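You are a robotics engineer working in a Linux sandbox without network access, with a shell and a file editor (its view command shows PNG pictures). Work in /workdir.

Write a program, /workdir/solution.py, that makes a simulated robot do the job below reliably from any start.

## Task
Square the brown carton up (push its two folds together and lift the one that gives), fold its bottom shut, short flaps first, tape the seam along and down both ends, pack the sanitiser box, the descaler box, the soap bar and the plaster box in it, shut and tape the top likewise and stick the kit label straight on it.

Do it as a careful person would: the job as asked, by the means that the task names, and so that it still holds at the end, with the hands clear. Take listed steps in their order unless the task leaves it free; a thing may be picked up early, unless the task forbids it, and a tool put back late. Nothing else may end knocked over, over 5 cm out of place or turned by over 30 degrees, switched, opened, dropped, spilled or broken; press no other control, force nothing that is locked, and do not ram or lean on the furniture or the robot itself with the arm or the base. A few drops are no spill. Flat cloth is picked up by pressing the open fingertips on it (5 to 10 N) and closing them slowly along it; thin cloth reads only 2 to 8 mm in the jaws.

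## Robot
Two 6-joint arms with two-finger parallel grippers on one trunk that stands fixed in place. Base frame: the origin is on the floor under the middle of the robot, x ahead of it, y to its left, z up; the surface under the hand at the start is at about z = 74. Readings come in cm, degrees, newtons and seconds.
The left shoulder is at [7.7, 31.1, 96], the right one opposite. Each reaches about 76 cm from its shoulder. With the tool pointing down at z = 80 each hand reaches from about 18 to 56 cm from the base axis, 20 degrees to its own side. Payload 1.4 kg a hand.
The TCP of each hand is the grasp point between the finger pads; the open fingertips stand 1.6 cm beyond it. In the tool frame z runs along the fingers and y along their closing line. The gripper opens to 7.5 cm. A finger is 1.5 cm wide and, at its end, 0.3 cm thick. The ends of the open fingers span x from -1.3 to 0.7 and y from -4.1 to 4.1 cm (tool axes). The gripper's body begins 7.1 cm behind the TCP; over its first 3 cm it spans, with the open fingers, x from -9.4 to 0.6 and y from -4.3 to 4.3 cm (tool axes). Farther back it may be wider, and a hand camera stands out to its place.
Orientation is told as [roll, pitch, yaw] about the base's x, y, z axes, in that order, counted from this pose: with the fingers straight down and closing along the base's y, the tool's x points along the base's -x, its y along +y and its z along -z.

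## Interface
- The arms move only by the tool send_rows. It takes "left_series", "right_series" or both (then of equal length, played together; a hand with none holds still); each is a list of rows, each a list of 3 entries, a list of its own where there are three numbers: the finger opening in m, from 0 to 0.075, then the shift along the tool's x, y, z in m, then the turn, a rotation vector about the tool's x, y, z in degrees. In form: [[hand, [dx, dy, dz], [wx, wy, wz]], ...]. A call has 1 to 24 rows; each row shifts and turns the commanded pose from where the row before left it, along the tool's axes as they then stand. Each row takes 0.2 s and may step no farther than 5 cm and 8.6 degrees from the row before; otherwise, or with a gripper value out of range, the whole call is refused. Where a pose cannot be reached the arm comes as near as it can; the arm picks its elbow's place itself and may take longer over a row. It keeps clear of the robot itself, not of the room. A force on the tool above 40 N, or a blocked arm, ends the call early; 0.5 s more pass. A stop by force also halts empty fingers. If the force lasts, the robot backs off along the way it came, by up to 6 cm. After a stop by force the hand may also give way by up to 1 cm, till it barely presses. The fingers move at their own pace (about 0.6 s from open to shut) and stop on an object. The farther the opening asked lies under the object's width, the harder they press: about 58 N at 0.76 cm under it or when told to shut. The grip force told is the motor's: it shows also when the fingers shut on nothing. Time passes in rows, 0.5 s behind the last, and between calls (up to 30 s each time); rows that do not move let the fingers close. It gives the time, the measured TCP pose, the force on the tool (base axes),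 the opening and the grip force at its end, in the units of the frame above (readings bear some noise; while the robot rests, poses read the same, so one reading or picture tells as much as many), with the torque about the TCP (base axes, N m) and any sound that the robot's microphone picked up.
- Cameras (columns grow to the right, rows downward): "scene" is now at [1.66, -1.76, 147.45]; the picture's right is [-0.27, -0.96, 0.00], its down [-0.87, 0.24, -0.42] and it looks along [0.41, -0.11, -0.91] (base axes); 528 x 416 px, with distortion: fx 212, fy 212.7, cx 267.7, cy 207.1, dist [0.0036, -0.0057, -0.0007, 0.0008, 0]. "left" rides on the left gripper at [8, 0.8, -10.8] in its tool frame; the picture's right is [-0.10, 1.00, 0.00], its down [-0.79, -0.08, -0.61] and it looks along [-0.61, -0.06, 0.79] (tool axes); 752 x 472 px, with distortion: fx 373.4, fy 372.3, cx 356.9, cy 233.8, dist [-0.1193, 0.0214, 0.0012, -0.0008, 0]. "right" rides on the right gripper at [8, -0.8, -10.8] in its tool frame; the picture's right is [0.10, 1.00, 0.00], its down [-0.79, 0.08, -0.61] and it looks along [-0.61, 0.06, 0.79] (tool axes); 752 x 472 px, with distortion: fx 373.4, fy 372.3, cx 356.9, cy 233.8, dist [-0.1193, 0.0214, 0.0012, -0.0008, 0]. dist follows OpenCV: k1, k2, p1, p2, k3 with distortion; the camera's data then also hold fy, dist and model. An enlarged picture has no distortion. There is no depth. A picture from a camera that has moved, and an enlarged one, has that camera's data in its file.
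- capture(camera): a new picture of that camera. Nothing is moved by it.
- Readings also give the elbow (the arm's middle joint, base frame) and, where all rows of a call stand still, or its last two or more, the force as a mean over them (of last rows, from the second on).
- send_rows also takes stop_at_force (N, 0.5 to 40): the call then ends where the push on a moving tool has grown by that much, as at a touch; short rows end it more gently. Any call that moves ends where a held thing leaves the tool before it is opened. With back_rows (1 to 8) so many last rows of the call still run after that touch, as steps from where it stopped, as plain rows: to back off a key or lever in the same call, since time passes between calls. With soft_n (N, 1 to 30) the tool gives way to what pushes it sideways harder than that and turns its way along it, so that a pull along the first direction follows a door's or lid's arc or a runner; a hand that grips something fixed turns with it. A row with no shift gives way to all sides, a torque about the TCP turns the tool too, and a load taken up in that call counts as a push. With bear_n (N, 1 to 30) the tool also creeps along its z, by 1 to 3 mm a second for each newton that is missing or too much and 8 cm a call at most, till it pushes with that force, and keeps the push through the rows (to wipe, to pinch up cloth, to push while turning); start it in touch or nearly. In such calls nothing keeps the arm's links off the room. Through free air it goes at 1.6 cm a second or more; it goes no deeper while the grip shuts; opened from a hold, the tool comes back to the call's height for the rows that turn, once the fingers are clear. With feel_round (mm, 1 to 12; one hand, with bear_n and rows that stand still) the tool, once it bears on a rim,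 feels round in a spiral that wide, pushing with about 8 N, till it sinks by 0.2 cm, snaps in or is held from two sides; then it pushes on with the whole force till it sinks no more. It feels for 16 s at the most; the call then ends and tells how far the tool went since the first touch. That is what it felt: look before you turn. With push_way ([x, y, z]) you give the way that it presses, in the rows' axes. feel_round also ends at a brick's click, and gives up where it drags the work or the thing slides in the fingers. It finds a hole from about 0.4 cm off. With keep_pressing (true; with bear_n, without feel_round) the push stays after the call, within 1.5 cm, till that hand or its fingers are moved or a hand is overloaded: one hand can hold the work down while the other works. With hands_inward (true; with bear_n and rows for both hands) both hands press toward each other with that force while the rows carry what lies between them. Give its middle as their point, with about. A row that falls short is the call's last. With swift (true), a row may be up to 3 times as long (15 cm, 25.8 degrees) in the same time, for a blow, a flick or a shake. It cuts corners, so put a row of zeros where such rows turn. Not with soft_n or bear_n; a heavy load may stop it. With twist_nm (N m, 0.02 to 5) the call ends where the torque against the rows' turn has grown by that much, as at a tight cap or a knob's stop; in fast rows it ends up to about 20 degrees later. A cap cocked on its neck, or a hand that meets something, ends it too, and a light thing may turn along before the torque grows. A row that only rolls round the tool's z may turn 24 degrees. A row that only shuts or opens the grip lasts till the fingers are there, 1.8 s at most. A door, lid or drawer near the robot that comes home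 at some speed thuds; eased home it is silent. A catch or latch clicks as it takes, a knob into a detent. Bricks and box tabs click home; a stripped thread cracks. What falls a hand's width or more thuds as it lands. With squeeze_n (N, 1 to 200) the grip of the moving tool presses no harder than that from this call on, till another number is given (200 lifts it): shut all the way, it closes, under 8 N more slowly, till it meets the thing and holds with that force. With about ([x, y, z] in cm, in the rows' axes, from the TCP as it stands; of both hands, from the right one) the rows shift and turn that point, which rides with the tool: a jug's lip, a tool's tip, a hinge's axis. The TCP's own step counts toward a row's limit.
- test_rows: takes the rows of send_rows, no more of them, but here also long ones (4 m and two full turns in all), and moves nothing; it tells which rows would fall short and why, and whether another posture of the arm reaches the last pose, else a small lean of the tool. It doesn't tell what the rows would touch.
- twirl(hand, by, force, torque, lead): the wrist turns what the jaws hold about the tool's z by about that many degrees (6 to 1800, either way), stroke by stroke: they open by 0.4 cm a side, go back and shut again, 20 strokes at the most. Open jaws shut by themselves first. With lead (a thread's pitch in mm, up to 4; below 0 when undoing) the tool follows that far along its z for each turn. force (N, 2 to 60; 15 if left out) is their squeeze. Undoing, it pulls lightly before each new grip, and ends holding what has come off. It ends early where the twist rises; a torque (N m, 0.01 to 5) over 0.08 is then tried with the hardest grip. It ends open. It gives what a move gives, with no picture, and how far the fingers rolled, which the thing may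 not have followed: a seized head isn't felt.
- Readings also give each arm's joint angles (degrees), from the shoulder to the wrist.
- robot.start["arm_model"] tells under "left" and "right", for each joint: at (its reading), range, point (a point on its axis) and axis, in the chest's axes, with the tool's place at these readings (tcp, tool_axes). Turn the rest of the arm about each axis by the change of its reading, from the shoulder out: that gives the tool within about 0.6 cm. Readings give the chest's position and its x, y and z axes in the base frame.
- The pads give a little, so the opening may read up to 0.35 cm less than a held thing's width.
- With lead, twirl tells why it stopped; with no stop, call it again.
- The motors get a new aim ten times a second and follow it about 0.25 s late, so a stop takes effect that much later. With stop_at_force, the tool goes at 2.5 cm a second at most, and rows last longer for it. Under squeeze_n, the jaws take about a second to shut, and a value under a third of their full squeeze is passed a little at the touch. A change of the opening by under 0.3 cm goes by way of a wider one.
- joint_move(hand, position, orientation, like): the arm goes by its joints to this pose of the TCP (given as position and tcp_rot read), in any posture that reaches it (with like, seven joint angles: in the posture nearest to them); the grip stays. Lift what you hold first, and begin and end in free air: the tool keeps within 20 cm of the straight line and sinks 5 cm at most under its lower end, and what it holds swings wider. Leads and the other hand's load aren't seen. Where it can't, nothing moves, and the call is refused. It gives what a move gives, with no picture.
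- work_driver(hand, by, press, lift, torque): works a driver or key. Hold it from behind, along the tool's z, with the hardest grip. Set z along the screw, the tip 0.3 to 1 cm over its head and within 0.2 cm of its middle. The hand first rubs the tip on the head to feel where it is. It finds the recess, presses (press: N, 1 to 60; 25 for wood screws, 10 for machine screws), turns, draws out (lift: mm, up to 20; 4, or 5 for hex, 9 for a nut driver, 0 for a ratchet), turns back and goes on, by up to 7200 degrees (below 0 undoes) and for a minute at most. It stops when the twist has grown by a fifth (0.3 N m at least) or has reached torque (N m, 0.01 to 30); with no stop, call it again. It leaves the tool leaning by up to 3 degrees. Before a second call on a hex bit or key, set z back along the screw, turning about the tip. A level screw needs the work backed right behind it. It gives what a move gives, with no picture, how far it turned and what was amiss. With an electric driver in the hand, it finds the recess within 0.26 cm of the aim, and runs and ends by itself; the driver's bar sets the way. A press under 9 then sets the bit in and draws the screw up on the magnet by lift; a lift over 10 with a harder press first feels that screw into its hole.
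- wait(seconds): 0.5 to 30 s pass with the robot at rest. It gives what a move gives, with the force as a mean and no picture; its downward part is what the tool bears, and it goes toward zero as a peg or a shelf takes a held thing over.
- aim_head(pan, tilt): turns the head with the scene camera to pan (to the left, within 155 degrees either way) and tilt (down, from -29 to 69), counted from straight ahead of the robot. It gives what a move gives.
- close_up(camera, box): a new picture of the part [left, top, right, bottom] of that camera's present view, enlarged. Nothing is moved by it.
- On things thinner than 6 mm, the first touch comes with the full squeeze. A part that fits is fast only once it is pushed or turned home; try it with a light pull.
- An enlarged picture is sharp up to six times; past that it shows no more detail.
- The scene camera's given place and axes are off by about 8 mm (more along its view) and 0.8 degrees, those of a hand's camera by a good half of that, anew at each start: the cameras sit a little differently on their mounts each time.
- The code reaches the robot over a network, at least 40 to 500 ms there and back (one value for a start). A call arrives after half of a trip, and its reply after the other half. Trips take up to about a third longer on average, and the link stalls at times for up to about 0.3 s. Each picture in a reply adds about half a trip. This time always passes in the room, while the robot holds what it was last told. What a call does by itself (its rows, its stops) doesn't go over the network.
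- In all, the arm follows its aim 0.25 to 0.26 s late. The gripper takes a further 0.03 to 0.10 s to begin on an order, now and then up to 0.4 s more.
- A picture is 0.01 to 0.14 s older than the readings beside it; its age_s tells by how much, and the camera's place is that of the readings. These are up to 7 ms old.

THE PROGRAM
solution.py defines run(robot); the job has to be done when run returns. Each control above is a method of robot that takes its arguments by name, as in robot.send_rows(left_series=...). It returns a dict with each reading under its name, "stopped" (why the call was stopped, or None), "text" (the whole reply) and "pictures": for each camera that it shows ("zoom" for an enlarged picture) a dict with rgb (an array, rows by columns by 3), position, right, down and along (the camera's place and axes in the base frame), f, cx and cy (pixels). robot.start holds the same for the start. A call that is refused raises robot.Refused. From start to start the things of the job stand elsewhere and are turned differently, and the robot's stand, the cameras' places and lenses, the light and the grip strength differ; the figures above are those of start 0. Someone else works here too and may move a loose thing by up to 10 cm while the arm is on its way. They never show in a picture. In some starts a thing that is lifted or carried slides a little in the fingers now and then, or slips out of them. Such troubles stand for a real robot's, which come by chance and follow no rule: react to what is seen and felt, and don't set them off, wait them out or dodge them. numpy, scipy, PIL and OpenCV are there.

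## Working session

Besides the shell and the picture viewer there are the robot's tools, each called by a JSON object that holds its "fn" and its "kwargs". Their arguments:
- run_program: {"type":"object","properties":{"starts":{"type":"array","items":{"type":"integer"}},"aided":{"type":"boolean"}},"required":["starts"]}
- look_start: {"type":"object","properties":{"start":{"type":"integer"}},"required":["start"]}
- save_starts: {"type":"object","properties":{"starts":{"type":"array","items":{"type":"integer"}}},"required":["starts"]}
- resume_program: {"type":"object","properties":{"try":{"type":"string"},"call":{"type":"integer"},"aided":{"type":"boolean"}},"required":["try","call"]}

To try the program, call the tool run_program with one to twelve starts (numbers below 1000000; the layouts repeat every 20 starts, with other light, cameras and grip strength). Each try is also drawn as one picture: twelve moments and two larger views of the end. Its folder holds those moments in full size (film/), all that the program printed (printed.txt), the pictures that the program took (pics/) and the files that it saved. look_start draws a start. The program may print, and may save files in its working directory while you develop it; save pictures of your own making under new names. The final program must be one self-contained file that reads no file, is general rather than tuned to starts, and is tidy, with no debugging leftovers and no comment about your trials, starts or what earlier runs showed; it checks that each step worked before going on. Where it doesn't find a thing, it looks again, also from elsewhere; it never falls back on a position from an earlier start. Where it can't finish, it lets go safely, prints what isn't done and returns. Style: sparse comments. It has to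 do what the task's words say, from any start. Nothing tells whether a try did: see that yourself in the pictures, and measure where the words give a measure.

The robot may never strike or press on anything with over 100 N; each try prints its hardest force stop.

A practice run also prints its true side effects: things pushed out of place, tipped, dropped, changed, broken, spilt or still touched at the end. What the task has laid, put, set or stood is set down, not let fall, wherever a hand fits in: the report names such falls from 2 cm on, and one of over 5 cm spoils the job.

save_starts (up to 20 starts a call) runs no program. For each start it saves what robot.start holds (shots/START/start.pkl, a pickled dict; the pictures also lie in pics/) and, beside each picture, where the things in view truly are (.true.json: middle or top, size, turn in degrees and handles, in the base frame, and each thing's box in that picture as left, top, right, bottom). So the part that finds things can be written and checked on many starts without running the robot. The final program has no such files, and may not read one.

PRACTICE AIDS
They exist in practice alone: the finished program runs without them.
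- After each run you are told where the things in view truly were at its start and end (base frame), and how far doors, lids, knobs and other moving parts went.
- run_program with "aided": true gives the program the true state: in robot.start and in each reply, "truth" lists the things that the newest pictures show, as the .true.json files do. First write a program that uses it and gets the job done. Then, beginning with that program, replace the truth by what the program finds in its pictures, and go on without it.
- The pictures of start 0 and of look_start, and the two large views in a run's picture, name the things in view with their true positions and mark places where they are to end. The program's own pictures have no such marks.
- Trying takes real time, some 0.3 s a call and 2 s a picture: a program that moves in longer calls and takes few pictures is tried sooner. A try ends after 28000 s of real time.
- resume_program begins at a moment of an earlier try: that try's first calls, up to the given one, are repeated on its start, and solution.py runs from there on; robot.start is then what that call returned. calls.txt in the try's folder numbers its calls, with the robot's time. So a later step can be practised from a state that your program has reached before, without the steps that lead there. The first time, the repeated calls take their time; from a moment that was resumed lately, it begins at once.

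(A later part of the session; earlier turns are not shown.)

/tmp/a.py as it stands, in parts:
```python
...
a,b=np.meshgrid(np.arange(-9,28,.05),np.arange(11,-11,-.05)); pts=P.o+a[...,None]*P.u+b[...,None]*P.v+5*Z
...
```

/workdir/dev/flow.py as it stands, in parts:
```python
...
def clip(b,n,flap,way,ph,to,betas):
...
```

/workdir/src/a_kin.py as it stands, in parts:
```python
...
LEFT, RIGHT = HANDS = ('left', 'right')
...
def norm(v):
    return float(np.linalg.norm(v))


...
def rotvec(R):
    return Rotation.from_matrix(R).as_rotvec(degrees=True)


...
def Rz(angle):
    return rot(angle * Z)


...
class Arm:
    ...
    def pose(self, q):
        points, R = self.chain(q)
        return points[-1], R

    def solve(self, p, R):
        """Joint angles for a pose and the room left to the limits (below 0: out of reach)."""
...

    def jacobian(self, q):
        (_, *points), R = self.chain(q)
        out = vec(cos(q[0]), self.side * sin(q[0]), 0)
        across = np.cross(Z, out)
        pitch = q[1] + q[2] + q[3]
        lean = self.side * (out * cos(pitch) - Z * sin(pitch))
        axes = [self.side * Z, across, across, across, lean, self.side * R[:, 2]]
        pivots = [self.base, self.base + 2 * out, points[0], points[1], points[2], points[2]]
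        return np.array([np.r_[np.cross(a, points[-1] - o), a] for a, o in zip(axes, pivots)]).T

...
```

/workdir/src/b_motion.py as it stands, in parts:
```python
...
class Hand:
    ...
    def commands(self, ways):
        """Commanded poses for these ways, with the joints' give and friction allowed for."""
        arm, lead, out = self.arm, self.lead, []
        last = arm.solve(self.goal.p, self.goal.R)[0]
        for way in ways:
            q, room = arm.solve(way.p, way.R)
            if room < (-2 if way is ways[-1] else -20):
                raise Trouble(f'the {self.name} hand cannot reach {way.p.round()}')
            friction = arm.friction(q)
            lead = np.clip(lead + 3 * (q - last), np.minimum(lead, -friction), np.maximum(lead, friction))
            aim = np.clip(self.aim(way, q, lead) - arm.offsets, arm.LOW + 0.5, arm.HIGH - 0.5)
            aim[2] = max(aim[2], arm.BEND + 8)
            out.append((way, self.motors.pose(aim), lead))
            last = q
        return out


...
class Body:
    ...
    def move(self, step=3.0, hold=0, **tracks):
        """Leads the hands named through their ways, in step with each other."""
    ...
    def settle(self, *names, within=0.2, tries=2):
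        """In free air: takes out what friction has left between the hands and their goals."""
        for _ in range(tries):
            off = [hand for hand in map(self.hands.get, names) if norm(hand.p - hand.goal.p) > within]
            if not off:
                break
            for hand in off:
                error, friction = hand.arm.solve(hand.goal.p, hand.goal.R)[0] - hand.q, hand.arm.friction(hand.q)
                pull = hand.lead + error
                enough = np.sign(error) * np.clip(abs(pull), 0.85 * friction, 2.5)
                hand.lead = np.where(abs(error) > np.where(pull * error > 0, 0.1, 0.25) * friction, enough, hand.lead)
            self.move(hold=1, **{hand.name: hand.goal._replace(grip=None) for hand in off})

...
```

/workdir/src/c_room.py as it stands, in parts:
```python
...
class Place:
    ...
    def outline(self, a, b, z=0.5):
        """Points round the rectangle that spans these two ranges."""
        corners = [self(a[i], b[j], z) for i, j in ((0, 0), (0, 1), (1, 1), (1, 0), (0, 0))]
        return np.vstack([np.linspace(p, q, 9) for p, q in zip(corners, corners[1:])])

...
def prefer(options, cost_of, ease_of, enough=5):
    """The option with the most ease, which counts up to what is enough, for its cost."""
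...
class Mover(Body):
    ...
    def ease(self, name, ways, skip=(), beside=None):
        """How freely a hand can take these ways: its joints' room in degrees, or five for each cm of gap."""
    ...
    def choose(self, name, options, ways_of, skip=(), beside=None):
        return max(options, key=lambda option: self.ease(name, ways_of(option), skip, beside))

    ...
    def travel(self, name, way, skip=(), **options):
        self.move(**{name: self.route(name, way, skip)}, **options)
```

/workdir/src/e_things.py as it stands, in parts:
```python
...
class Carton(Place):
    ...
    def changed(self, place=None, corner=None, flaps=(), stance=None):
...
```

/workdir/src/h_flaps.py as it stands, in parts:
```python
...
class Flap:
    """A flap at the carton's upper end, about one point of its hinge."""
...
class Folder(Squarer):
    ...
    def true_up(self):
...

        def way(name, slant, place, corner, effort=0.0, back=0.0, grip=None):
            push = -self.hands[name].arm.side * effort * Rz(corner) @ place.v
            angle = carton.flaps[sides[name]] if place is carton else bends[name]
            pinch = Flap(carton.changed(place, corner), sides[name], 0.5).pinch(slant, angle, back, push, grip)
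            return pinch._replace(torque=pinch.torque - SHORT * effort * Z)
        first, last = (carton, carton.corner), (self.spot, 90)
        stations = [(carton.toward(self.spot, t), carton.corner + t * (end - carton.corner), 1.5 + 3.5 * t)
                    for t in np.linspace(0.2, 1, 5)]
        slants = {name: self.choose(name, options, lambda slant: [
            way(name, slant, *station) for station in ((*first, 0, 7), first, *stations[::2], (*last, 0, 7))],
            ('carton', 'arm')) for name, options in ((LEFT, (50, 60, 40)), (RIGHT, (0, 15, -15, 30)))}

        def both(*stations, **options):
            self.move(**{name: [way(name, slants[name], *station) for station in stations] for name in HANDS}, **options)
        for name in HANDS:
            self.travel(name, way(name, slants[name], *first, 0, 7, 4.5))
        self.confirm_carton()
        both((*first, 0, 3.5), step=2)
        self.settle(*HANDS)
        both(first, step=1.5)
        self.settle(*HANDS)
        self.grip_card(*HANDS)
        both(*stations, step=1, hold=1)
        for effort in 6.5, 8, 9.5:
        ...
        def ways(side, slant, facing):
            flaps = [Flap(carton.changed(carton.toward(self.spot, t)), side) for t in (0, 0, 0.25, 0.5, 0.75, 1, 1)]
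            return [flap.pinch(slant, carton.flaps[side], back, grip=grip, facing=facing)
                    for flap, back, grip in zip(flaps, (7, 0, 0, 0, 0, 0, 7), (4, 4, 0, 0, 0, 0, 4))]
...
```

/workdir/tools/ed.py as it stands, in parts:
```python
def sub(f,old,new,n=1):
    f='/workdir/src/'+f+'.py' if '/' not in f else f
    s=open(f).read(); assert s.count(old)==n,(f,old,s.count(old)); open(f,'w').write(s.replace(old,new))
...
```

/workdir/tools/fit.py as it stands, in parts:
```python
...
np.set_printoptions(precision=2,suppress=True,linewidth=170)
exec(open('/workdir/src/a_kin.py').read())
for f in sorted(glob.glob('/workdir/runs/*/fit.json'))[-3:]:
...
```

```bash
cd /workdir; cat > /tmp/e1.py <<'E'
from ed import *
sub('src/a_kin.py','''    def jacobian(self, q):''','''    def nearest(self, p, R):
        """Joint angles for a pose; where it is out of reach, the place is kept and some of the turn given up."""
        def miss(q):
            at, axes = self.pose(q)
            return np.r_[at - p, 0.05 * rotvec(R.T @ axes)]
        q, room = self.solve(p, R)
        if room > 0:
            return q, 0.0
        low, high = self.LOW + self.offsets, self.HIGH + self.offsets
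        low[2] = self.BEND + 16
        fit = optimize.least_squares(miss, np.clip(q, low + 0.1, high - 0.1), bounds=(low, high), max_nfev=12)
        return fit.x, norm(fit.fun)

    def jacobian(self, q):''')
sub('src/b_motion.py','''        last = arm.solve(self.goal.p, self.goal.R)[0]
        for way in ways:
            q, room = arm.solve(way.p, way.R)
            if room < (-2 if way is ways[-1] else -20):''','''        last = arm.nearest(self.goal.p, self.goal.R)[0]
        for way in ways:
            q, miss = arm.nearest(way.p, way.R)
            if miss > (0.8 if way is ways[-1] else 2.5):''')
sub('src/b_motion.py','''hand.arm.solve(hand.goal.p, hand.goal.R)[0] - hand.q''','''hand.arm.nearest(hand.goal.p, hand.goal.R)[0] - hand.q''')
sub('src/c_room.py','''        """Points round the rectangle that spans these two ranges."""
        corners = [self(a[i], b[j], z) for i, j in ((0, 0), (0, 1), (1, 1), (1, 0), (0, 0))]
        return np.vstack([np.linspace(p, q, 9) for p, q in zip(corners, corners[1:])])''','''        """Points on the sides and diagonals of the rectangle that spans these two ranges."""
        corners = [self(i, j, z) for i in a for j in b]
        return np.vstack([np.linspace(p, q, 9) for p, q in itertools.combinations(corners, 2)])''')
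sub('src/h_flaps.py','''        def way(name, slant, place, corner, effort=0.0, back=0.0, grip=None):
            push = -self.hands[name].arm.side * effort * Rz(corner) @ place.v
            angle = carton.flaps[sides[name]] if place is carton else bends[name]
            pinch = Flap(carton.changed(place, corner), sides[name], 0.5).pinch(slant, angle, back, push, grip)
            return pinch._replace(torque=pinch.torque - SHORT * effort * Z)''','''        def way(name, grasp, place, corner, effort=0.0, back=0.0, grip=None):
            push, (slant, shift) = -self.hands[name].arm.side * effort * Rz(corner) @ place.v, grasp
            angle = carton.flaps[sides[name]] if place is carton else bends[name]
            pinch = Flap(carton.changed(place, corner), sides[name], shift).pinch(slant, angle, back, push, grip)
            return pinch._replace(torque=pinch.torque - SHORT * effort * Z + np.cross((0.5 - shift) * place.u, push))''')
sub('src/h_flaps.py','''        slants = {name: self.choose(name, options, lambda slant: [
            way(name, slant, *station) for station in ((*first, 0, 7), first, *stations[::2], (*last, 0, 7))],
            ('carton', 'arm')) for name, options in ((LEFT, (50, 60, 40)), (RIGHT, (0, 15, -15, 30)))}

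        def both(*stations, **options):
            self.move(**{name: [way(name, slants[name], *station) for station in stations] for name in HANDS}, **options)
        for name in HANDS:
            self.travel(name, way(name, slants[name], *first, 0, 7, 4.5))''','''        grasps = {name: prefer(itertools.product(slants, (0.5, -2.5, -5.5)), lambda grasp: 1.5 * (0.5 - grasp[1]), lambda grasp: self.ease(
            name, [way(name, grasp, *station) for station in ((*first, 0, 7), first, *stations[::2], (*last, 0, 7))],
            ('carton', 'arm')), 14) for name, slants in ((LEFT, (50, 60, 40)), (RIGHT, (0, 15, -15, 30)))}

        def both(*stations, **options):
            self.move(**{name: [way(name, grasps[name], *station) for station in stations] for name in HANDS}, **options)
        for name in HANDS:
            self.travel(name, way(name, grasps[name], *first, 0, 7, 4.5))''')
E
PYTHONPATH=tools python /tmp/e1.py; cat tools/dry.py | head -120; cat /tmp/a.py
```

```text
# dry.py starts... : runs the whole plan with ideal arms and true places; prints tight spots
import sys,pickle,os,json,glob,time,traceback,numpy as np
sys.path.insert(0,'/workdir/dev'); import dbg
S=dbg.load(); globals().update({k:v for k,v in S.__dict__.items() if not k.startswith('__')})
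LAY=pickle.load(open('/workdir/dev/layouts.pkl','rb')); LAST=int(os.environ.get('LAST',99)); FIRST=int(os.environ.get('FIRST',0))
class Robot:
    Refused=RuntimeError
    def __init__(s,st): s.start=st
    def send_rows(s,left_series=None,right_series=None,**k):
        for g,d,w in (left_series or [])+(right_series or []): assert norm(d)<=.05 and norm(w)<=8.6 and 0<=g<=.075,(g,d,w)
        return dict(text='',stopped=None)
    def __getattr__(s,n): return lambda **k:dict(text='')
points=Grasp.points
S.find_paper=lambda v,g,*a:g; S.find_label=lambda v:None
class Dry(Labeller):
    def look(s,*a): pass
    def survey(s):
        T=s.T; s.move(**{n:h.swing(s.PARK[n]) for n,h in s.hands.items()})
        y=T['C']['yaw']; s.keep(Carton(LYING,(*(vec(*T['C']['centre'])+7.17*Rz(y)@X)[:2],y,3.5,0,0,0,0)))
        g=T['red tape gun']; s.home=s.keep_gun(Place(g['handles'][0],g['yaw'])); l=T['kit label']; s.label=Place(l['centre'],l['yaw']+90); s.see_label()
        s.board=[s.keep_good(Good(n,T[n]['centre'],T[n]['yaw'],BOARD)) for n in GOODS]
        L=LAY[s.k]; s.edge=Place(*L['edge']); s.things['wall']=[Place((60,s.gun.o[1]-27),-90).block((0,30),(-80,80),(0,120))]
        lf=Place(*L['leaflet']); ax=lf.R@Ry(22); s.things['leaflet']=[Block(lf.o+ax@vec(5,0,15),ax,vec(5,22.5,16))]
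    def seek(s,what,find,half,last=None,views=()): return last
    def see_carton(s,*guesses,flaps=(),corners=(),by_tape=0):
        c=s.carton
        if s.stepname=='crack': c=c.changed(flaps={PORT:-25})
        return s.keep(c)
    def refit(s,c,flaps=()): return s.keep(c)
    def confirm(s,*a,**k): pass
    def grip_card(s,*n): s.move(hold=3,**{k:s.hands[k].goal._replace(grip=0) for k in n})
    def touch(s,n,way,force=6): s.move(**{n:raised(way,1.2)}); return True
    def confirm_carton(s): pass
    def sight_gun(s): return TAPING
    def seam_taped(s): s.attempt=3; return True
    def peek(s,n): pass
    def packed(s,n): return n not in s.things
    def take_good(s,n,good,*g): s.width=good.size[1]; super().take_good(n,good,*g)
    def take_gun(s,*a): s.width=2.17; super().take_gun(*a)
    def travel(s,n,way,skip=(),**o):
        s.skip=skip; super().travel(n,way,skip,**o); s.skip=None
    def play(s,plans,**o):
        super().play(plans,**o); s.rows+=len(next(iter(plans.values())))
        N=len(next(iter(plans.values()))); by=[f.name for f in traceback.extract_stack() if '/src/' in f.filename and f.name not in('move','go','play','insist','set_grip','both','roll')][-1:]
        def cb(n,i):
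            h=s.hands[n]; w,c=plans[n][i][:2] if n in plans else (h.goal,h.command); b=s.balls(n,h.arm.solve(*c)[0],w.grip); return b[:len(b)-len(s.loads[n])] if 0 else np.delete(b,np.s_[45:45+len(s.loads[n])],0)
        for i in {*range(0,N,2),N-1}:
            a,b=cb(LEFT,i),cb(RIGHT,i); g=(distance.cdist(a[:,:3],b[:,:3])-a[:,3:]-b[:,3]).min()
            for what,v in ('ARM',g),('BODY',gaps(np.vstack([a,b]),s.things['stand']).min()):
                key=(s.stepname,by[0] if by and by[0]!=s.stepname else '','',what)
                if v<(1 if what=='ARM' else 0): s.notes[key]=min(v,s.notes.get(key,99))
        for n,pl in plans.items():
            h=s.hands[n]; w=pl[-1][0]; h.p,h.R=w.p,w.R; h.q=h.arm.solve(w.p,w.R)[0]; h.opening=max(w.grip,s.width if w.grip==0 and (len(s.loads[n]) or any(f.name.startswith("take") for f in traceback.extract_stack(limit=5)) or h.opening>1 and sys._getframe(2).f_code.co_name.startswith(('take','go'))) else 0)
            if any(f.name=='roll' for f in traceback.extract_stack(limit=6)) and s.carton.local(points(TAPING,h,GUN_ROLLER))[0]<-11.5: h.p=h.p-Z
            if n==RIGHT and any(f.name=='roll' for f in traceback.extract_stack(limit=6)) and s.carton.local(points(TAPING,h,GUN_ROLLER))[2]>s.carton.top+1 and w.force@s.carton.u<-1: h.p=h.p-2*s.carton.u
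            qs,rooms=zip(*[h.arm.solve(e[0].p,e[0].R) for e in pl]); by=[f.name for f in traceback.extract_stack() if '/src/' in f.filename and f.name not in('move','go','play','insist','set_grip','both','roll')][-2:] or ['']
            def note(what,v): key=(s.stepname,'/'.join(b for b in by if b!=s.stepname),n[0],what); s.notes[key]=min(v,s.notes.get(key,99))
            if min(rooms)<1: note('room',min(rooms))
            keys=[k for k,b in s.things.items() for _ in b]+['arm']; g=s.clearance(n,qs,max(w.grip,h.opening))
            for k,v in zip(keys,g):
                trav=s.skip is not None and k not in s.skip
                if k not in('stand','arm') and v<((1 if k=='carton' else .5) if trav else -9 if k in('carton','table') or by[-1].startswith(('take','put','stick')) and k not in('wall','leaflet') else .3): note(k,v)
        return True
def make(k):
    s=Dry(Robot(pickle.load(open(f'/workdir/shots/{k}/start.pkl','rb')))); s.T,s.k,s.notes,s.skip,s.width,s.rows,s.stepname=LAY[k]['T'],k,{},None,0,0,''; return s
def one(k):
    s=make(k); t0=time.time(); slides=[]; miss=0
    rel=[]; pg=s.put_good; s.put_good=lambda n,g,*a:(rel.append(f'{n[0]}{a[1]}:{g.o[0]:.0f},{g.o[1]:.0f}'),pg(n,g,*a))
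    sl=s.slide; s.slide=lambda g:(slides.append((g.o[:2].round().tolist(),g.yaw)),sl(g))
    for i,step in enumerate([x for _,p in plan(s) for x in p][:LAST+1]):
        s.stepname=step[0].__name__; s.attempt=1
        if i==FIRST: s.notes={}
        try: step[0](*step[1:])
        except Trouble as t: print(k,'TROUBLE',i,s.stepname,t,[f.name for f in traceback.extract_tb(t.__traceback__)][1:-2]); break
    print(k,'spot',s.spot.o[:2],round(s.spot.yaw),'slides',len(slides),s.pinch and tuple(s.pinch),*rel,f'{time.time()-t0:.0f}s',*(['guessed',miss] if miss else []))
    if s.notes: print('    ','; '.join(f"{' '.join(filter(None,key))} {v:.1f}" for key,v in s.notes.items()))
if __name__=='__main__':
    for k in sys.argv[1:]: one(int(k))
def state(run,i):
    s=make(int(run.split('start')[1])%20)
    for key,(k,n,d) in pickle.load(open(f'/workdir/runs/{run}/states.pkl','rb')).items():
        if k==i: s.__dict__.update(d); return s
import sys; sys.path.insert(0,'/workdir/tools')
from looks import *
ims=[]
for run in sorted(glob.glob('/workdir/runs/11[4-7]_*')):
    run=run.split('/')[-1]
    if 'held thing' not in open(f'/workdir/runs/{run}/log.txt').read(): continue
    Ls=dbg.read_looks(S,run+'/'); g=[(l['k'],l['T']['red tape gun']) for l in Ls if 'red tape gun' in l['T']]
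    t=g[-1][1]; print(run,g[-1][0],{k:t[k] for k in('centre','yaw','tilt','handles')},[l.split()[1] for l in open(f'/workdir/runs/{run}/log.txt') if l.startswith('!!') and 'held' in l])
Ls=dbg.read_looks(S,'117_start63/'); L=Ls[67]; v=dbg.view_of(S,L); t=L['T']['red tape gun']; print(t)
h=np.array(t['handles'][0]); P=Place(h,t['yaw'])
a,b=np.meshgrid(np.arange(-9,28,.05),np.arange(11,-11,-.05)); pts=P.o+a[...,None]*P.u+b[...,None]*P.v+5*Z
im=np.dstack([v.sample(v.rgb[...,c],pts) for c in range(3)]); im=(np.clip(im*1.2,0,1)*255).astype(np.uint8).copy()
for x in range(-5,28,5): cv2.line(im,(int((x+9)*20),0),(int((x+9)*20),440),(255,255,0),1)
for y in (-10,-5,0,5,10): cv2.line(im,(0,int((11-y)*20)),(740,int((11-y)*20)),(255,255,0),1)
show([im],1,600)
```

```bash
cd /workdir; cat dev/dbg.py; cat dev/hook.py; cat tools/sec.sh; ls tries 2>/dev/null | tail -3; ls
```

```text
# development only: runs src/*.py with logging, step marks and resume
import json, glob, pickle, os, sys, types, copy, time, traceback, numpy as np, cv2
import warnings; warnings.simplefilter("ignore",UserWarning)
np.set_printoptions(precision=1,suppress=True,linewidth=220)
def load(src='/workdir/src'):
    S=types.ModuleType('sol'); sys.modules['sol']=S
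    for f in sorted(glob.glob(src+'/*.py')): exec(compile(open(f).read(),f,'exec'),S.__dict__)
    return S
def names(truth): return {t['name'].replace('brown carton','').strip() or 'C':t for t in truth or []}
def carton_error(S,c,T):
    "mean offset of the true hinges in the carton's place, yaw error, true corner, true flaps by side"
    pan=c.panels(); n=len(pan)//4; H=[pan[n*k+1][0]+pan[n*k+1][1]/2 for k in range(4)]; d=[]; F=[None]*4; dy=[]
    for k,t in T.items():
        if 'flap' not in k: continue
        p=np.array(t['pivot'])
        if (p-c.middle)@c.axes[:,2]<0: continue
        long='front' in k or 'back' in k
        s=min((1,3) if long else (0,2),key=lambda s:S.norm(p-H[s])); d.append(c.R.T@(p-H[s])); F[s]=round(t['now'])
        if long: dy.append(S.wrap(S.bearing(t['axis'])-c.yaw,180))
    lw=T.get('left wall',{}).get('now'); bw=T.get('back wall',{}).get('now'); lw=lw if lw is not None else None if bw is None else 180-bw
    return (np.mean(d,0) if d else np.full(3,np.nan)),(round(float(np.mean(dy)),1) if dy else np.nan),lw,F
def true_pose(S,T):
    import dbg_old
    try: c,R=dbg_old.pose(T); return f'C{c} {S.wrap(S.bearing(R[:,0]),180):.0f} up{R[:,1].round(1)}'
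    except Exception: return ''
def run(robot,last=99,verbose=(),hook=None):
    S=load(); log=open('log.txt','w'); looks=open('looks.pkl','wb'); G=types.SimpleNamespace(n=0,step='',T={},clock=0,k=0,i=0,settled=[])
    def P(*a): print(*a,file=log,flush=True)
    S.print=lambda *a:(P('!!',*a),print(*a)); S.P=P; S.G=G
    def wrap(cls,name):
        def deco(f):
            old=getattr(cls,name); new=lambda s,*a,**k:f(old,s,*a,**k); new.__name__=name; setattr(cls,name,new)
        return deco
    @wrap(S.Body,'call')
    def _(old,s,c,**k):
        r=old(s,c,**k); G.n+=1; G.clock=r.get('clock',G.clock)
        if r.get('truth') is not None: G.T=names(r['truth'])
        for l in r.get('text','').split('\n'):
            if l.startswith('heard') or 'short' in l: P('   ',G.n,l[:260].replace('hand out of reach, approached as far as the arm can','SHORT'))
        return r
    @wrap(S.Body,'play')
    def _(old,s,plans,**o):
        try: return old(s,plans,**o)
        finally:
            if s.reply.get('stopped') and 'stop_at_force' not in o: P('   STOP',G.n,s.reply['stopped'][:90])
            if G.step in verbose or 'all' in verbose or s.reply.get('stopped') and 'stop_at_force' not in o:
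                for n,pl in plans.items():
                    h=s.hands[n]; w=pl[-1][0]; c=s.carton.local if s.carton and s.carton.stance!='lying' else (lambda p:p)
                    P('  ',G.n,n[0].upper(),c(w.p),'err',c(h.p)-c(w.p),S.rotvec(h.R@w.R.T).round(),'F',h.force.round(),'o',h.opening,'ld',round(S.norm(h.command[0]-h.told[0]),1),
                      *([' '.join(''.join(w[0] for w in k.split())+'=%.0f'%t['now'] for k,t in G.T.items() if 'now' in t and abs(t['now'])>4),true_pose(S,G.T)] if n==list(plans)[0] and s.carton else []))
    @wrap(S.Body,'settle')
    def _(old,s,*n,**k):
        e=lambda:[round(10*S.norm(s.hands[m].p-s.hands[m].goal.p)) for m in n]; a=e(); old(s,*n,**k); G.settled+=[f'{m[0]}{x}>{y}' for m,x,y in zip(n,a,e())]
    @wrap(S.Watcher,'look')
    def _(old,s,c,h):
        v=old(s,c,h); p=dict(v.picture); p['rgb']=cv2.imencode('.png',p['rgb'])[1]; G.k+=1
        pickle.dump(dict(k=G.k,n=G.n,i=G.i,step=G.step,by=sys._getframe(4).f_code.co_name,pic=p,mount=s.mount,white=s.white,clear=np.packbits(v.clear>0),T=G.T,carton=s.carton,
                         hands={n:(h.p,h.R,h.opening) for n,h in s.hands.items()}),looks); looks.flush()
        return v
    def tell(s,c,tag):
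        d,dy,lw,F=carton_error(S,c,G.T)
        P(f'   {tag}#{G.k} {c.stance[:3]}',c.values.round().astype(int),f'm={s.match:.2f}',*(['err',d,round(dy,1) if dy==dy else '',lw,F] if G.T else []))
    for name,tag in ('see_flat','flat'),('see_carton','see'),('refit','refit'):
        @wrap(S.Watcher,name)
        def _(old,s,*a,tag=tag,**k):
            c=old(s,*a,**k); tell(s,c,tag); return c
    @wrap(S.Watcher,'seek')
    def _(old,s,what,*a,**k):
        f=old(s,what,*a,**k); key={'tape gun':'red tape gun','label':'kit label'}.get(what,what); t=G.T.get(key)
        if what!='flat carton': P(f'   {what}#{G.k}',f.o[:2],round(f.yaw),*(['err',(np.array(t.get('handles',[t['centre']])[0])-f.o)[:2],round(S.wrap(t['yaw']+90*(what=='label')-f.yaw,180))] if t else []))
        return f
    @wrap(S.Watcher,'calibrate')
    def _(old,s):
        try: old(s)
        finally: P('   cal',s.mount,s.left.arm.offsets,s.right.arm.offsets)
    @wrap(S.Folder,'press')
    def _(old,s,name,flap,*a,**k):
        try: return old(s,name,flap,*a,**k)
        finally: h=s.hands[name]; P('   press',name[0],round(flap.polar(h.fingertip)[0]),'r',round(S.norm(np.cross(h.fingertip-flap.hinge,flap.along)),1),'side',round((h.fingertip-flap.hinge)@flap.along,1),'lean',round(np.degrees(np.arccos(-h.R[2,2]))),'f',round(S.norm(h.goal.force),1),*carton_error(S,s.carton,G.T))
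    if hook: hook(S,G,P,wrap)
    job=S.Labeller(robot); first=0; r=robot.start; states={}
    if r['clock']>0:
        found=[(f,st) for f in sorted(glob.glob('/workdir/runs/*/states.pkl'),reverse=True)[:40] for key,st in pickle.load(open(f,'rb')).items()
               if abs(key[0]-r['clock'])<20 and (np.allclose(key[1],r['left_position']+r['right_position'],atol=4) if 'left_position' in r else True)]
        f,(first,G.n,d)=min(found,key=lambda x:abs(x[1][2]['clock']-r['clock'])+3*sum(S.norm(h.told[0]-r[n+'_position']) for n,h in x[1][2]['hands'].items())); job.__dict__.update(d); P('resumed',f,first)
        for h in job.hands.values(): h.adrift=True
    if callable(last): last=last(first)
    G.first=first
    steps=[s for _,part in S.plan(job) for s in part]
    for G.i,step in list(enumerate(steps))[first:last+1]:
        G.step=step[0].__name__; P('==',G.i,G.step,*step[1:],'call',G.n,'t',round(G.clock)); t0=time.time()
        try: job.insist(*step)
        except S.Trouble as t:
            P('GAVE UP',t)
            if G.step not in('tape','pack','splay','rub_label','true_up'): break
        except Exception: P(traceback.format_exc()); return
        if G.settled: P('   settle',*G.settled); G.settled=[]
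        job.call('wait',seconds=.5)
        d={k:v for k,v in job.__dict__.items() if k not in('robot','reply','rescue')}; d['clock']=G.clock
        w=d['whole']=copy.copy(d['whole']); w.__dict__={k:v for k,v in w.__dict__.items() if k in('size','f','centre','eye','R')}
        states[(G.clock,tuple(job.left.p)+tuple(job.right.p))]=pickle.loads(pickle.dumps((G.i+1,G.n,d))); pickle.dump(states,open('states.pkl','wb'))
    P('== end call',G.n,'t',round(G.clock))
    if hasattr(G,'after'): G.after(job)
def read_looks(S,run):
    f=open(glob.glob(f'/workdir/runs/{run}'+('' if run.endswith('/') else '*/')+'looks.pkl')[0],'rb'); out=[]
    while True:
        try: L=pickle.load(f)
        except EOFError: return out
        out.append(L)
def view_of(S,L):
    p=dict(L['pic']); p['rgb']=cv2.imdecode(p['rgb'],1); v=S.View(p,L['mount'],L['white'])
    v.clear=np.unpackbits(L['clear'])[:v.light.size].reshape(v.light.shape).astype(np.float32); return v
import numpy as np
def hook(S,G,P,wrap):
    def gun(s,grasp,tag):
        t=G.T.get('red tape gun')
        if not t: return P('   gun',tag,'unseen')
        est=grasp.points(s.right,np.array([[0,0,0],[9.4,1.7,0]])); c=s.carton
        d=[c.R.T@(np.array(p)-e) for p,e in zip((t['handles'][0],t['centre']),est)]
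        P('   gun',tag,'err handle',d[0],'centre',d[1],'roller b',round(d[0][1]+(d[1][1]-d[0][1])*23.3/9.4,1),t['yaw'],t['tilt'])
    @wrap(S.Taper,'sight_gun')
    def _(old,s):
        g=G.grasp=old(s); gun(s,g,f'#{G.k} droop {S.rotvec(g.R@S.TAPING.R.T)[1]:.1f}'); return g
    @wrap(S.Taper,'seam_taped')
    def _(old,s):
        r=old(s); P(f'   taped#{G.k}',r); return r
    @wrap(S.Body,'move')
    def _(old,s,*a,**k):
        import sys
        old(s,*a,**k)
        if sys._getframe(2).f_code.co_name=='roll' and getattr(S,'ROLL',1):
            import dbg
            c=s.carton; h=s.right; g=G.grasp; goal=h.goal.p+(S.GUN_ROLLER-g.p)@g.R@h.goal.R.T; t=G.T.get('red tape gun'); tb=''
            if t: a0,a1=c.local(t['handles'][0]),c.local(t['centre']); tb=round(a0[1]+(a1[1]-a0[1])*23.3/9.4,1)
            P('    roll',c.local(goal)[::2]-(0,c.top),'is',c.local(g.points(h,S.GUN_ROLLER))-(0,0,c.top),'b',tb,'F',(h.force@c.R)[::2].round(),'C',dbg.carton_error(S,c,G.T)[0][:2],'L',c.local(s.left.fingertip)[:2],(s.left.force@c.R)[::2].round())
    def where(s,names):
        c=s.carton
        return [f"{n.split()[0]}{c.local(t['centre'])} {S.wrap(t['yaw']+90*(n=='kit label')-c.yaw,180):.0f} t{t['tilt']}" for n in names for t in [G.T.get(n)] if t]
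    @wrap(S.Packer,'packed')
    def _(old,s,n):
        r=old(s,n); P(f'   packed#{G.k}',r,*where(s,[m for m in S.GOODS if m not in s.things])); return r
    @wrap(S.Packer,'put_good')
    def _(old,s,name,good,*g):
        P('   relay',name[0],good.o[:2],round(good.yaw),good.floor,g); return old(s,name,good,*g)
    @wrap(S.Folder,'carry')
    def _(old,s,turn=0):
        P('   carry',turn); return old(s,turn)
    @wrap(S.Watcher,'look')
    def _(old,s,*a):
        v=old(s,*a)
        if 'label' in G.step: P(f'   lab#{G.k}',*where(s,['kit label']),s.pinch and tuple(s.pinch))
        return v
    fp=S.find_paper
    def find_paper(*a):
        r=fp(*a); P('   paper',r and (a[1].local(r.o)[:2],round(r.yaw-a[1].yaw,1))); return r
    S.find_paper=find_paper
#!/bin/bash
# sec.sh run from to [v]: log between two step numbers; v keeps the move lines
awk -v a="$2" -v b="$3" '/^== /{on=($2>=a && $2<=b)} on' /workdir/runs/$1/log.txt | if [ -n "$4" ]; then cat; else grep -v "^ *[0-9]* [LR] "; fi | awk '/SHORT/{if(n++<2)print; next} {n=0; print}' | sed 's/  */ /g;s/\[ /[/g;s/ \]/]/g;s/None/-/g;s/\. / /g;s/\.\]/]/g;s/-0\([] ]\)/0\1/g'
dev
pics
runs
shots
solution.py
src
start0
tools
view
```

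```bash
cd /workdir; grep -n "def nearest" src/a_kin.py; grep -n "grasps" src/h_flaps.py | head -3; sed -i '1s/import sys;/import sys,glob;/' /tmp/a.py; python /tmp/a.py
```

```text
132:    def nearest(self, p, R):
81:        grasps = {name: prefer(itertools.product(slants, (0.5, -2.5, -5.5)), lambda grasp: 1.5 * (0.5 - grasp[1]), lambda grasp: self.ease(
86:            self.move(**{name: [way(name, grasps[name], *station) for station in stations] for name in HANDS}, **options)
88:            self.travel(name, way(name, grasps[name], *first, 0, 7, 4.5))
114_start22 93 {'centre': [52.2, -59.5, 76.9], 'yaw': 40.0, 'tilt': 0, 'handles': [[46.1, -66.8, 76.9]]} ['tape,', 'tape,']
114_start24 66 {'centre': [57.0, -23.0, 109.1], 'yaw': -13.0, 'tilt': 92, 'handles': [[52.2, -21.7, 117.2]]} []
115_start55 118 {'centre': [43.2, -52.9, 76.9], 'yaw': 21.0, 'tilt': 0, 'handles': [[35.1, -57.8, 76.9]]} ['pack,']
115_start56 110 {'centre': [40.5, -59.9, 76.9], 'yaw': 28.0, 'tilt': 0, 'handles': [[33.0, -65.8, 76.9]]} ['tape,']
115_start59 147 {'centre': [40.0, -52.5, 76.9], 'yaw': 22.0, 'tilt': 0, 'handles': [[31.9, -57.6, 76.9]]} ['pack,']
116_start55 58 {'centre': [57.7, -64.1, 78.6], 'yaw': 17.0, 'tilt': 90, 'handles': [[49.0, -66.7, 75.8]]} ['tape,']
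117_start60 154 {'centre': [46.9, -57.2, 76.9], 'yaw': -22.0, 'tilt': 0, 'handles': [[37.6, -55.2, 76.9]]} ['pack,']
117_start63 76 {'centre': [44.1, -50.6, 76.7], 'yaw': 132.0, 'tilt': 176, 'handles': [[49.0, -58.7, 76.1]]} ['tape,']
117_start71 142 {'centre': [38.0, -43.6, 76.9], 'yaw': -7.0, 'tilt': 0, 'handles': [[28.6, -44.2, 76.9]]} ['pack,']
{'name': 'red tape gun', 'centre': [44.1, -50.6, 76.7], 'size': [30.7, 12.5, 5.8], 'yaw': 132.0, 'tilt': 176, 'foot_top_z': [72.7, 80.8], 'handles': [[49.0, -58.7, 76.1]]}
```

View /workdir/view/a.png

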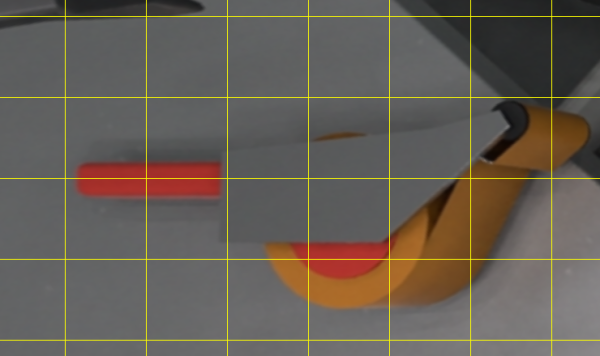

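```bash
cd /workdir; grep -n -B8 -A4 "cannot reach" runs/117_start66/log.txt | cut -c1-200; echo ---; grep -B9 -A14 "does not give" runs/117_start60/log.txt | grep -v "^ *[0-9]* L " | cut -c1-210; echo ---; tools/sec.sh 117_start70 6 7; tools/sec.sh 117_start70 17 18; echo; tools/sec.sh 117_start62 13 17
```

```text
836-    roll [-9.6  0.9] is [-9.4 -0.1  1.5] b 2.4 F [2. 1.] C [-0.3  0.1] L [-2.5  5.1] [-3. 17.]
837-   763 R [-22.4   0.7  26.8] err [ 0.1 -0.2  0.6] [ 1. -0. -1.] F [3. 0. 0.] o 2.21 ld 0.4 btf=90 bw=91 rtf=90 ftf=53 ltf=90 rw=89 bbf=90 lw=89 C[ 43.8 -17.6  79.3] -22 up[0. 0. 1.]
838-    roll [-10.2   0.9] is [-10.1  -0.    1.5] b 2.4 F [2. 0.] C [-0.3  0.1] L [-2.5  5.1] [-3. 17.]
839-   764 R [-23.    0.7  26.8] err [-0.3 -0.7 -2.4] [-2.  5. -0.] F [ 1.  0. -3.] o 2.21 ld 2.7 btf=90 bw=91 rtf=90 ftf=53 ltf=90 rw=89 bbf=90 lw=89 C[ 43.8 -17.6  79.3] -22 up[0. 0. 1.]
840-    roll [-10.8   0.9] is [-12.1  -1.9  -2.1] b 0.9 F [ 1. -3.] C [-0.3  0.1] L [-2.5  5.1] [-2. 17.]
841-    765 heard: rip
842-   765 R [-24.2   0.7  23.9] err [ 0.9 -0.6 -1.3] [-3.  1. -3.] F [-3.  3. -3.] o 2.21 ld 4.3 btf=90 bw=91 rtf=90 ftf=53 ltf=90 rw=89 bbf=90 lw=89 C[ 43.8 -17.6  79.3] -22 up[0. 0. 1.]
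843-    roll [-12.  -2.] is [-11.  -2.  -3.] b 0.9 F [-4. -3.] C [-0.3  0.1] L [-2.4  5.1] [-3. 16.]
844:!! tape, try 1: the right hand cannot reach [23. -8. 95.]
845-   766 L [-2.9  5.8 11.7] err [0.2 0.  0.7] [-1.  0. -0.] F [1. 2. 5.] o 0.0 ld 1.5 btf=83 bw=91 rtf=89 ftf=53 ltf=89 rw=89 bbf=90 lw=89 C[ 43.8 -17.7  79.3] -22 up[0. 0. 1.]
846-   766 R [-23.3   0.1  22.6] err [-0.1 -0.2 -1. ] [-1.  2. -1.] F [-1. -1. -4.] o 2.21 ld 2.3
847-    767 heard: snap
848-   770 R [ 11.5 -36.7  14.2] err [-0.3  0.   0. ] [ 0.  0. -1.] F [-1.  2. -4.] o 2.21 ld 2.9 btf=76 bw=91 rtf=89 ftf=53 ltf=88 rw=89 bbf=90 lw=89 C[ 43.8 -17.7  79.3] -22 up[0. 0. 1.]
---
   749 R [6.9 0.1 7.8] err [-1.5 -0.4  0.5] [0. 3. 2.] F [-6. -0. 16.] o 0.01 ld 4.8 ltf=141 btf=-16 lw=88 lbf=90 bw=92 rtf=81 bbf=90 fbf=90 C[ 43.5 -17.4  79.3] -30 up[0. 0. 1.]
   750 R [6.9 0.1 7.8] err [-1.6 -0.4  0.5] [0. 4. 2.] F [-6.  0. 18.] o 0.01 ld 5.3 ltf=141 btf=-16 lw=88 lbf=90 bw=92 rtf=81 bbf=90 fbf=90 C[ 43.5 -17.4  79.3] -30 up[0. 0. 1.]
   751 R [6.9 0.1 7.8] err [-1.6 -0.4  0.5] [-0.  4.  2.] F [-5. -0. 17.] o 0.01 ld 5.4 ltf=141 btf=-16 lw=88 lbf=90 bw=92 rtf=81 bbf=90 fbf=90 C[ 43.5 -17.4  79.3] -30 up[0. 0. 1.]
   752 R [6.9 0.1 7.8] err [-1.6 -0.4  0.5] [-0.  4.  2.] F [-5.  1. 16.] o 0.01 ld 5.4 ltf=141 btf=-16 lw=88 lbf=90 bw=92 rtf=81 bbf=90 fbf=90 C[ 43.5 -17.4  79.3] -30 up[0. 0. 1.]
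   press r 130 r 5.3 side -0.1 lean 21 f 12.0 [-1.3 -0.7  0.1] -4.1 87.6 [81, -16, 141, 1]
!! shut far flap, try 1: a flap does not give
   753 R [ 5.3 -0.3  8.3] err [-0.2  0.1  0.4] [0. 0. 1.] F [-1.  1.  1.] o 0.01 ld 0.7
   754 R [ 5.1 -0.2  8.6] err [-0.2  0.   0.3] [0. 0. 0.] F [0. 0. 1.] o 0.01 ld 1.0
   757 R [ 5.1 -0.2  8.6] err [-0.4 -0.   0.4] [0. 1. 1.] F [ 0. -1.  1.] o 1.5 ld 1.0 ltf=130 lw=88 lbf=90 btf=-5 bw=92 fbf=90 bbf=90 rtf=81 C[ 43.8 -17.1  79.3] -30 up[0. 0. 1.]
   758 R [ 2.8  0.  16.7] err [ 0.2 -0.2 -0.2] [ 0.  0. -0.] F [-1. -0. -1.] o 1.5 ld 1.4 ltf=85 btf=-5 rtf=81 lw=88 bw=92 lbf=90 rw=88 fbf=90 C[ 43.8 -17.1  79.3] -30 up[0. 0. 1.]
   759 R [ -3.2 -35.   28. ] err [-0.2 -0.  -0. ] [ 0.  0. -1.] F [ 1. -1.  2.] o 1.5 ld 0.6 btf=-5 rtf=81 bw=92 rw=88 ltf=85 rbf=90 bbf=90 fbf=90 C[ 43.8 -17.   79.3] -30 up[0. 0. 1.]
   see#129 upr [ 44 -17 -31  93  85  -6  85   0] m=0.97 err [-0.3  0.   0.1] -0.4 87.6 [81, -5, 85, 1]
   settle l2>2 r13>7
== 19 bend_long_flap left call 762 t 1553
   see#130 upr [ 44 -17 -31  92  85  -6  85   0] m=0.97 err [-0.3 -0.   0.1] -0.3 87.6 [81, -5, 85, 1]
---
== 6 shut_near_flap call 147 t 321
 see#43 inv [44 -19 -24 94 -1 -18 1 -1] m=0.97 err [-0.3 0 -0.1] -0.3 94.0 [0, -, 0, -1]
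 refit#45 inv [43 -19 -21 89 -1 -18 0 -1] m=0.97 err [-0.3 -0.1 -0.1] 0.2 89.9 [0, -19, -1, -1]
 press l 136 r 5.6 side 1.0 lean 31 f 4.5 [-0.3 -0.2 -0.1] 1.4 88.7 [138, -19, -2, -1]
 see#46 inv [43 -19 -20 88 80 -18 0 -1] m=0.97 err [-0.3 0 -0.1] 0.1 88.6 [81, -, -2, -1]
 settle r5>4 l13>4
== 7 shut_far_flap call 179 t 381
 see#47 inv [43 -19 -20 88 80 -18 0 -1] m=0.97 err [-0.3 0 -0.1] 0.1 88.6 [81, -, -2, -1]
 refit#49 inv [45 -19 -15 90 80 -30 0 -1] m=0.97 err [-0.6 0.1 0.4] -0.9 87.9 [81, -25, -1, -1]
 press r 145 r 6.6 side -0.2 lean 20 f 5.7 [-0.2 -0.2 0.1] -2.1 94.9 [81, -30, 149, -1]
 see#50 inv [44 -19 -14 90 80 -18 90 -1] m=0.96 err [-0.2 0 -0.1] 0.3 88.9 [81, -, 90, -1]
 settle l4>4 r11>13
== 17 shut_near_flap call 605 t 1212
 see#99 upr [45 -18 -27 93 -74 0 1 0] m=0.94 err [-0.4 -0.1 0] 0.2 87.2 [-71, -1, -1, 0]
 refit#101 upr [45 -18 -27 93 -74 0 0 0] m=0.94 err [-0.4 -0.2 0] -0.0 87.2 [-, -1, -1, 0]
 press l 52 r 4.8 side 0.1 lean 37 f 3.5 [-0.4 -0.2 0] -0.0 87.3 [54, -1, -1, 0]
 refit#102 upr [45 -18 -27 92 6 0 0 0] m=0.94 err [-0.2 -0.1 0] -0.1 87.3 [7, -1, -1, 0]
 press l 134 r 4.9 side 0.5 lean 32 f 6.9 [-0.2 -0.1 0] -0.1 87.3 [134, -1, -1, 0]
 see#103 upr [45 -18 -27 93 85 1 0 0] m=0.94 err [-0.3 -0.2 0] -0.0 87.3 [82, -1, -1, 0]
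 settle r6>1 l6>3 l11>2
== 18 shut_far_flap call 652 t 1306
 see#104 upr [45 -18 -27 93 85 1 0 0] m=0.94 err [-0.3 -0.2 0] -0.0 87.3 [82, -1, -1, 0]
 refit#106 upr [45 -18 -26 94 85 -17 0 0] m=0.94 err [-0.6 -0.1 0.5] -1.1 87.3 [82, -10, -1, 0]
 press r 136 r 8.0 side -0.2 lean 17 f 12.0 [-0.8 -0.7 0] -1.6 87.3 [82, -16, 141, 0]
 see#107 upr [45 -18 -25 92 85 -4 34 0] m=0.97 err [-0.3 -0.1 0] -0.4 87.2 [82, -5, 33, 0]
!! shut far flap, try 1: the far flap stands too high
 see#108 upr [45 -18 -25 93 85 -4 34 0] m=0.97 err [-0.3 -0.1 0] -0.4 87.2 [82, -5, 33, 0]
 refit#110 upr [46 -17 -23 94 85 -17 34 0] m=0.97 err [-0.5 -0.1 0.3] -1.0 87.2 [82, -13, 33, 0]
 press r 140 r 8.9 side -0.4 lean 17 f 12.0 [-0.6 -0.3 0] -0.3 87.2 [82, -17, 141, 0]
 see#111 upr [46 -17 -22 93 85 -5 92 0] m=0.97 err [-0.3 0 0] -0.0 - [82, -, 91, 0]
 settle l2>2 r16>0 l1>1 r6>4

== 13 pack sanitiser box call 374 t 867
 see#71 upr [42 -17 -29 93 -73 0 0 0] m=0.96 err [-0.4 -0.2 0.2] 0.1 87.2 [-73, -, -1, 1]
 sanitiser box#72 [36.3 16.4] 75 err [0 0] 0
 relay r [46 -1] -30 0 (0, 30)
 sanitiser box#73 [45.9 -1.6] 149 err [0 -0.1] 0
 see#75 upr [42 -17 -29 93 -73 0 0 0] m=0.96 err [-0.4 -0.1 0.2] -0.2 87.2 [-73, -, -1, 1]
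 packed#76 True sanitiser[1.3 3.3 2.5] -2 t4
 settle r6>2 r2>1 r6>9 r5>14 r10>5 r4>8 r12>6
== 14 pack descaler box call 426 t 970
 see#77 upr [42 -16 -29 94 -73 0 0 0] m=0.96 err [-0.4 -0.2 0.2] -0.5 87.2 [-73, -, -1, 1]
 descaler box#78 [38.9 28.2] 80 err [0 -0.1] 0
 relay l [40 2] 0 0 (0, 0)
 descaler box#79 [39.6 2.1] 2 err [0 0] 1
!! pack, try 1: the carton has been moved
 relay r [39.6 2.1] 2 0 (np.float64(-2.4), 10)
 STOP 469 stopped in row 2 (right hand): the force on the tool passed its limit at 40 N (the reading
 see#81 upr [40 -25 -8 94 -73 0 0 0] m=0.95 err [-0.3 -0.1 0.2] -0.4 87.2 [-73, 1, -1, 1]
 see#83 upr [43 -18 -23 93 -73 0 0 0] m=0.96 err [-0.5 -0.2 0.2] -0.3 87.2 [-72, -, 0, 1]
 packed#84 False sanitiser[1.3 3.2 2.5] -3 t4 descaler[-13.5 19 3.9] -74 t90
 descaler box#85 [38.7 4.5] 3 err [-0.9 -0.2] 80
 see#88 upr [43 -18 -23 93 -73 0 0 0] m=0.96 err [-0.5 -0.2 0.2] -0.9 87.2 [-72, -, 0, 0]
 packed#89 True sanitiser[1.4 3.1 2.5] -3 t4 descaler[0.6 -3 4.6] -26 t75
 settle l6>2 l6>1 l7>5 r6>8 r6>4 r40>34 l3>7 r4>1 r1>1 r5>8 r3>1
== 15 pack soap bar call 523 t 1165
 see#90 upr [43 -18 -23 94 -73 0 0 0] m=0.96 err [-0.5 -0.2 0.2] -0.9 87.2 [-72, -, 0, 0]
 soap bar#91 [44.5 14.6] 75 err [0 -0.1] 0
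 relay l [37 2] 0 0 (0, 0)
 soap bar#92 [36.9 2.2] 2 err [0 0] 0
 see#94 upr [42 -19 -24 93 -73 0 0 0] m=0.95 err [-0.4 0.1 0.2] -0.4 87.2 [-72, 0, 0, 0]
 packed#95 True sanitiser[1.3 3.8 2.7] -2 t4 descaler[0.7 -2.3 4.5] -12 t76 soap[-6.3 -2.9 2.1] -1 t2
 settle l5>2 l5>1 l5>1 r5>4 r2>1 r4>1 r1>1
== 16 pack plaster box call 571 t 1260
 see#96 upr [42 -19 -24 93 -73 0 0 0] m=0.95 err [-0.4 0.1 0.2] -0.5 87.2 [-72, 0, 0, 0]
 plaster box#97 [47.1 26.4] 80 err [0 -0.2] 0
 relay l [37 2] 0 0 (0, 0)
 plaster box#98 [36.8 2.2] 2 err [-0.1 0] 0
 see#100 upr [42 -19 -24 93 -73 0 0 0] m=0.95 err [-0.4 0 0.2] -0.3 87.2 [-72, 0, 0, 0]
 packed#101 True sanitiser[1.3 3.8 2.7] -2 t4 descaler[0.7 -2.3 4.5] -14 t76 soap[-6.3 -3 2.1] -1 t2 plaster[-6.6 3.1 3.9] -5 t28
 settle l3>1 l2>2 l5>1 r5>3 r2>2 r2>2 r5>5
== 17 shut_near_flap call 616 t 1352
 see#102 upr [42 -19 -24 93 -73 1 1 0] m=0.96 err [-0.4 0 0.2] -0.4 87.2 [-72, 0, 0, 0]
 refit#104 upr [42 -19 -24 93 -73 1 0 0] m=0.96 err [-0.3 0 0.2] 0.0 87.2 [-, 0, 0, 0]
 press l 57 r 5.0 side 0.1 lean 36 f 3.5 [-0.3 0.1 0.1] 0.0 87.3 [60, 0, 0, 0]
 refit#105 upr [42 -19 -25 93 7 1 0 0] m=0.96 err [-0.3 0 0.1] 0.3 87.3 [8, 0, 0, 0]
 STOP 660 stopped in row 1 (left hand): the arm was blocked; the commanded pose is now the measured 
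 press l 150 r 5.5 side 0.9 lean 29 f 12.0 [-0.3 0.1 0.1] 0.3 87.2 [149, 0, 0, 0]
 see#106 upr [42 -19 -24 93 88 1 0 0] m=0.96 err [-0.2 0 0.1] -0.3 87.2 [88, 0, 0, 0]
 settle r5>4 l5>4 l10>3
```

```bash
cd /workdir; grep -h "press l\|^== [0-9]* shut_near" runs/117_*/log.txt | grep -A2 shut_near | grep -v "^--" | cut -c1-150 | grep press | head -0; for k in 60 62 63 64 65 66 67 69 70 71; do for s in 6 17; do tools/sec.sh 117_start$k $s $s | grep "press\|see" | tail -2 | sed 's/\[[^]]*\] m=/ m=/;s/err \[[^]]*\]//' | tr '\n' ' ' | cut -c1-200; echo " <$k $s"; done; done
```

```text
 press l 141 r 5.5 side 0.9 lean 31 f 4.5 [-0.3 -0.4 -0.1] 1.2 88.5 [142, -23, -1, -1]  see#46 inv  m=0.94  0.1 88.7 [84, -23, -1, -1] 
 <60 6
 press l 135 r 5.1 side 0.3 lean 31 f 4.5 [-0.4 0 0.1] 0.2 87.6 [138, 1, -1, 1]  see#125 upr  m=0.98  0.0 87.6 [81, 1, -1, 1] 
 <60 17
 press l 144 r 5.4 side 0.9 lean 31 f 4.5 [-0.2 -0.3 -0.1] 0.0 88.5 [147, -20, 0, -1]  see#44 inv  m=0.97  -0.5 88.5 [87, -, 0, -1] 
 <62 6
 press l 150 r 5.5 side 0.9 lean 29 f 12.0 [-0.3 0.1 0.1] 0.3 87.2 [149, 0, 0, 0]  see#106 upr  m=0.96  -0.3 87.2 [88, 0, 0, 0] 
 <62 17
 press l 141 r 5.6 side 0.6 lean 30 f 4.5 [-0.3 -0.3 -0.1] 1.3 88.4 [143, -22, -1, -1]  see#46 inv  m=0.96  0.3 88.2 [85, -22, -1, -1] 
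 <63 6
 <63 17
 press l 146 r 5.6 side 0.7 lean 31 f 4.5 [-0.2 -0.1 -0.1] 0.0 91.1 [148, -24, 0, -1]  see#48 inv  m=0.97  -0.3 91.1 [87, -24, 0, -1] 
 <64 6
 press l 143 r 5.5 side 0.5 lean 30 f 4.5 [-0.2 -0.1 0] -0.5 87.3 [145, -1, 0, 1]  see#175 upr  m=0.97  -0.3 87.3 [86, -1, 0, 1] 
 <64 17
 press l 140 r 5.5 side 0.6 lean 31 f 4.5 [-0.2 -0.2 -0.1] 0.7 88.4 [141, -18, -1, -1]  see#48 inv  m=0.95  0.0 88.2 [83, -, -1, -1] 
 <65 6
 <65 17
 press l 141 r 5.5 side 0.6 lean 31 f 4.5 [-0.3 -0.5 -0.1] 1.2 88.2 [142, -20, 0, -1]  see#46 inv  m=0.95  -0.2 88.2 [84, -, -1, -1] 
 <66 6
 press l 142 r 5.1 side 0.4 lean 31 f 4.5 [-0.4 -0.2 0.1] 0.3 87.5 [143, -1, -1, -]  see#106 upr  m=0.95  0.2 87.5 [84, -1, -1, 0] 
 <66 17
 press l 128 r 5.4 side 0.8 lean 35 f 4.5 [-0.1 -0.6 -0.1] 0.9 87.2 [132, -23, -1, -2]  see#46 inv  m=0.95  -0.1 87.2 [78, -23, -1, -2] 
 <67 6
 <67 17
 press l 141 r 5.5 side 0.6 lean 31 f 4.5 [-0.3 -0.3 -0.1] 1.1 88.4 [143, -22, -1, 0]  see#46 inv  m=0.97  0.3 88.2 [84, -22, -1, 0] 
 <69 6
 <69 17
 press l 136 r 5.6 side 1.0 lean 31 f 4.5 [-0.3 -0.2 -0.1] 1.4 88.7 [138, -19, -2, -1]  see#46 inv  m=0.97  0.1 88.6 [81, -, -2, -1] 
 <70 6
 press l 134 r 4.9 side 0.5 lean 32 f 6.9 [-0.2 -0.1 0] -0.1 87.3 [134, -1, -1, 0]  see#103 upr  m=0.94  -0.0 87.3 [82, -1, -1, 0] 
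 <70 17
 press l 140 r 5.6 side 0.7 lean 31 f 4.5 [-0.3 -0.3 -0.1] 0.5 89.8 [141, -26, -1, -1]  see#53 inv  m=0.97  -0.3 89.5 [84, -, -1, -1] 
 <71 6
 press l 142 r 5.3 side 0.4 lean 31 f 4.5 [-0.3 -0.1 0] -0.3 87.4 [144, -1, -1, 0]  see#113 upr  m=0.95  -0.2 87.4 [85, -1, -1, 0] 
 <71 17
```

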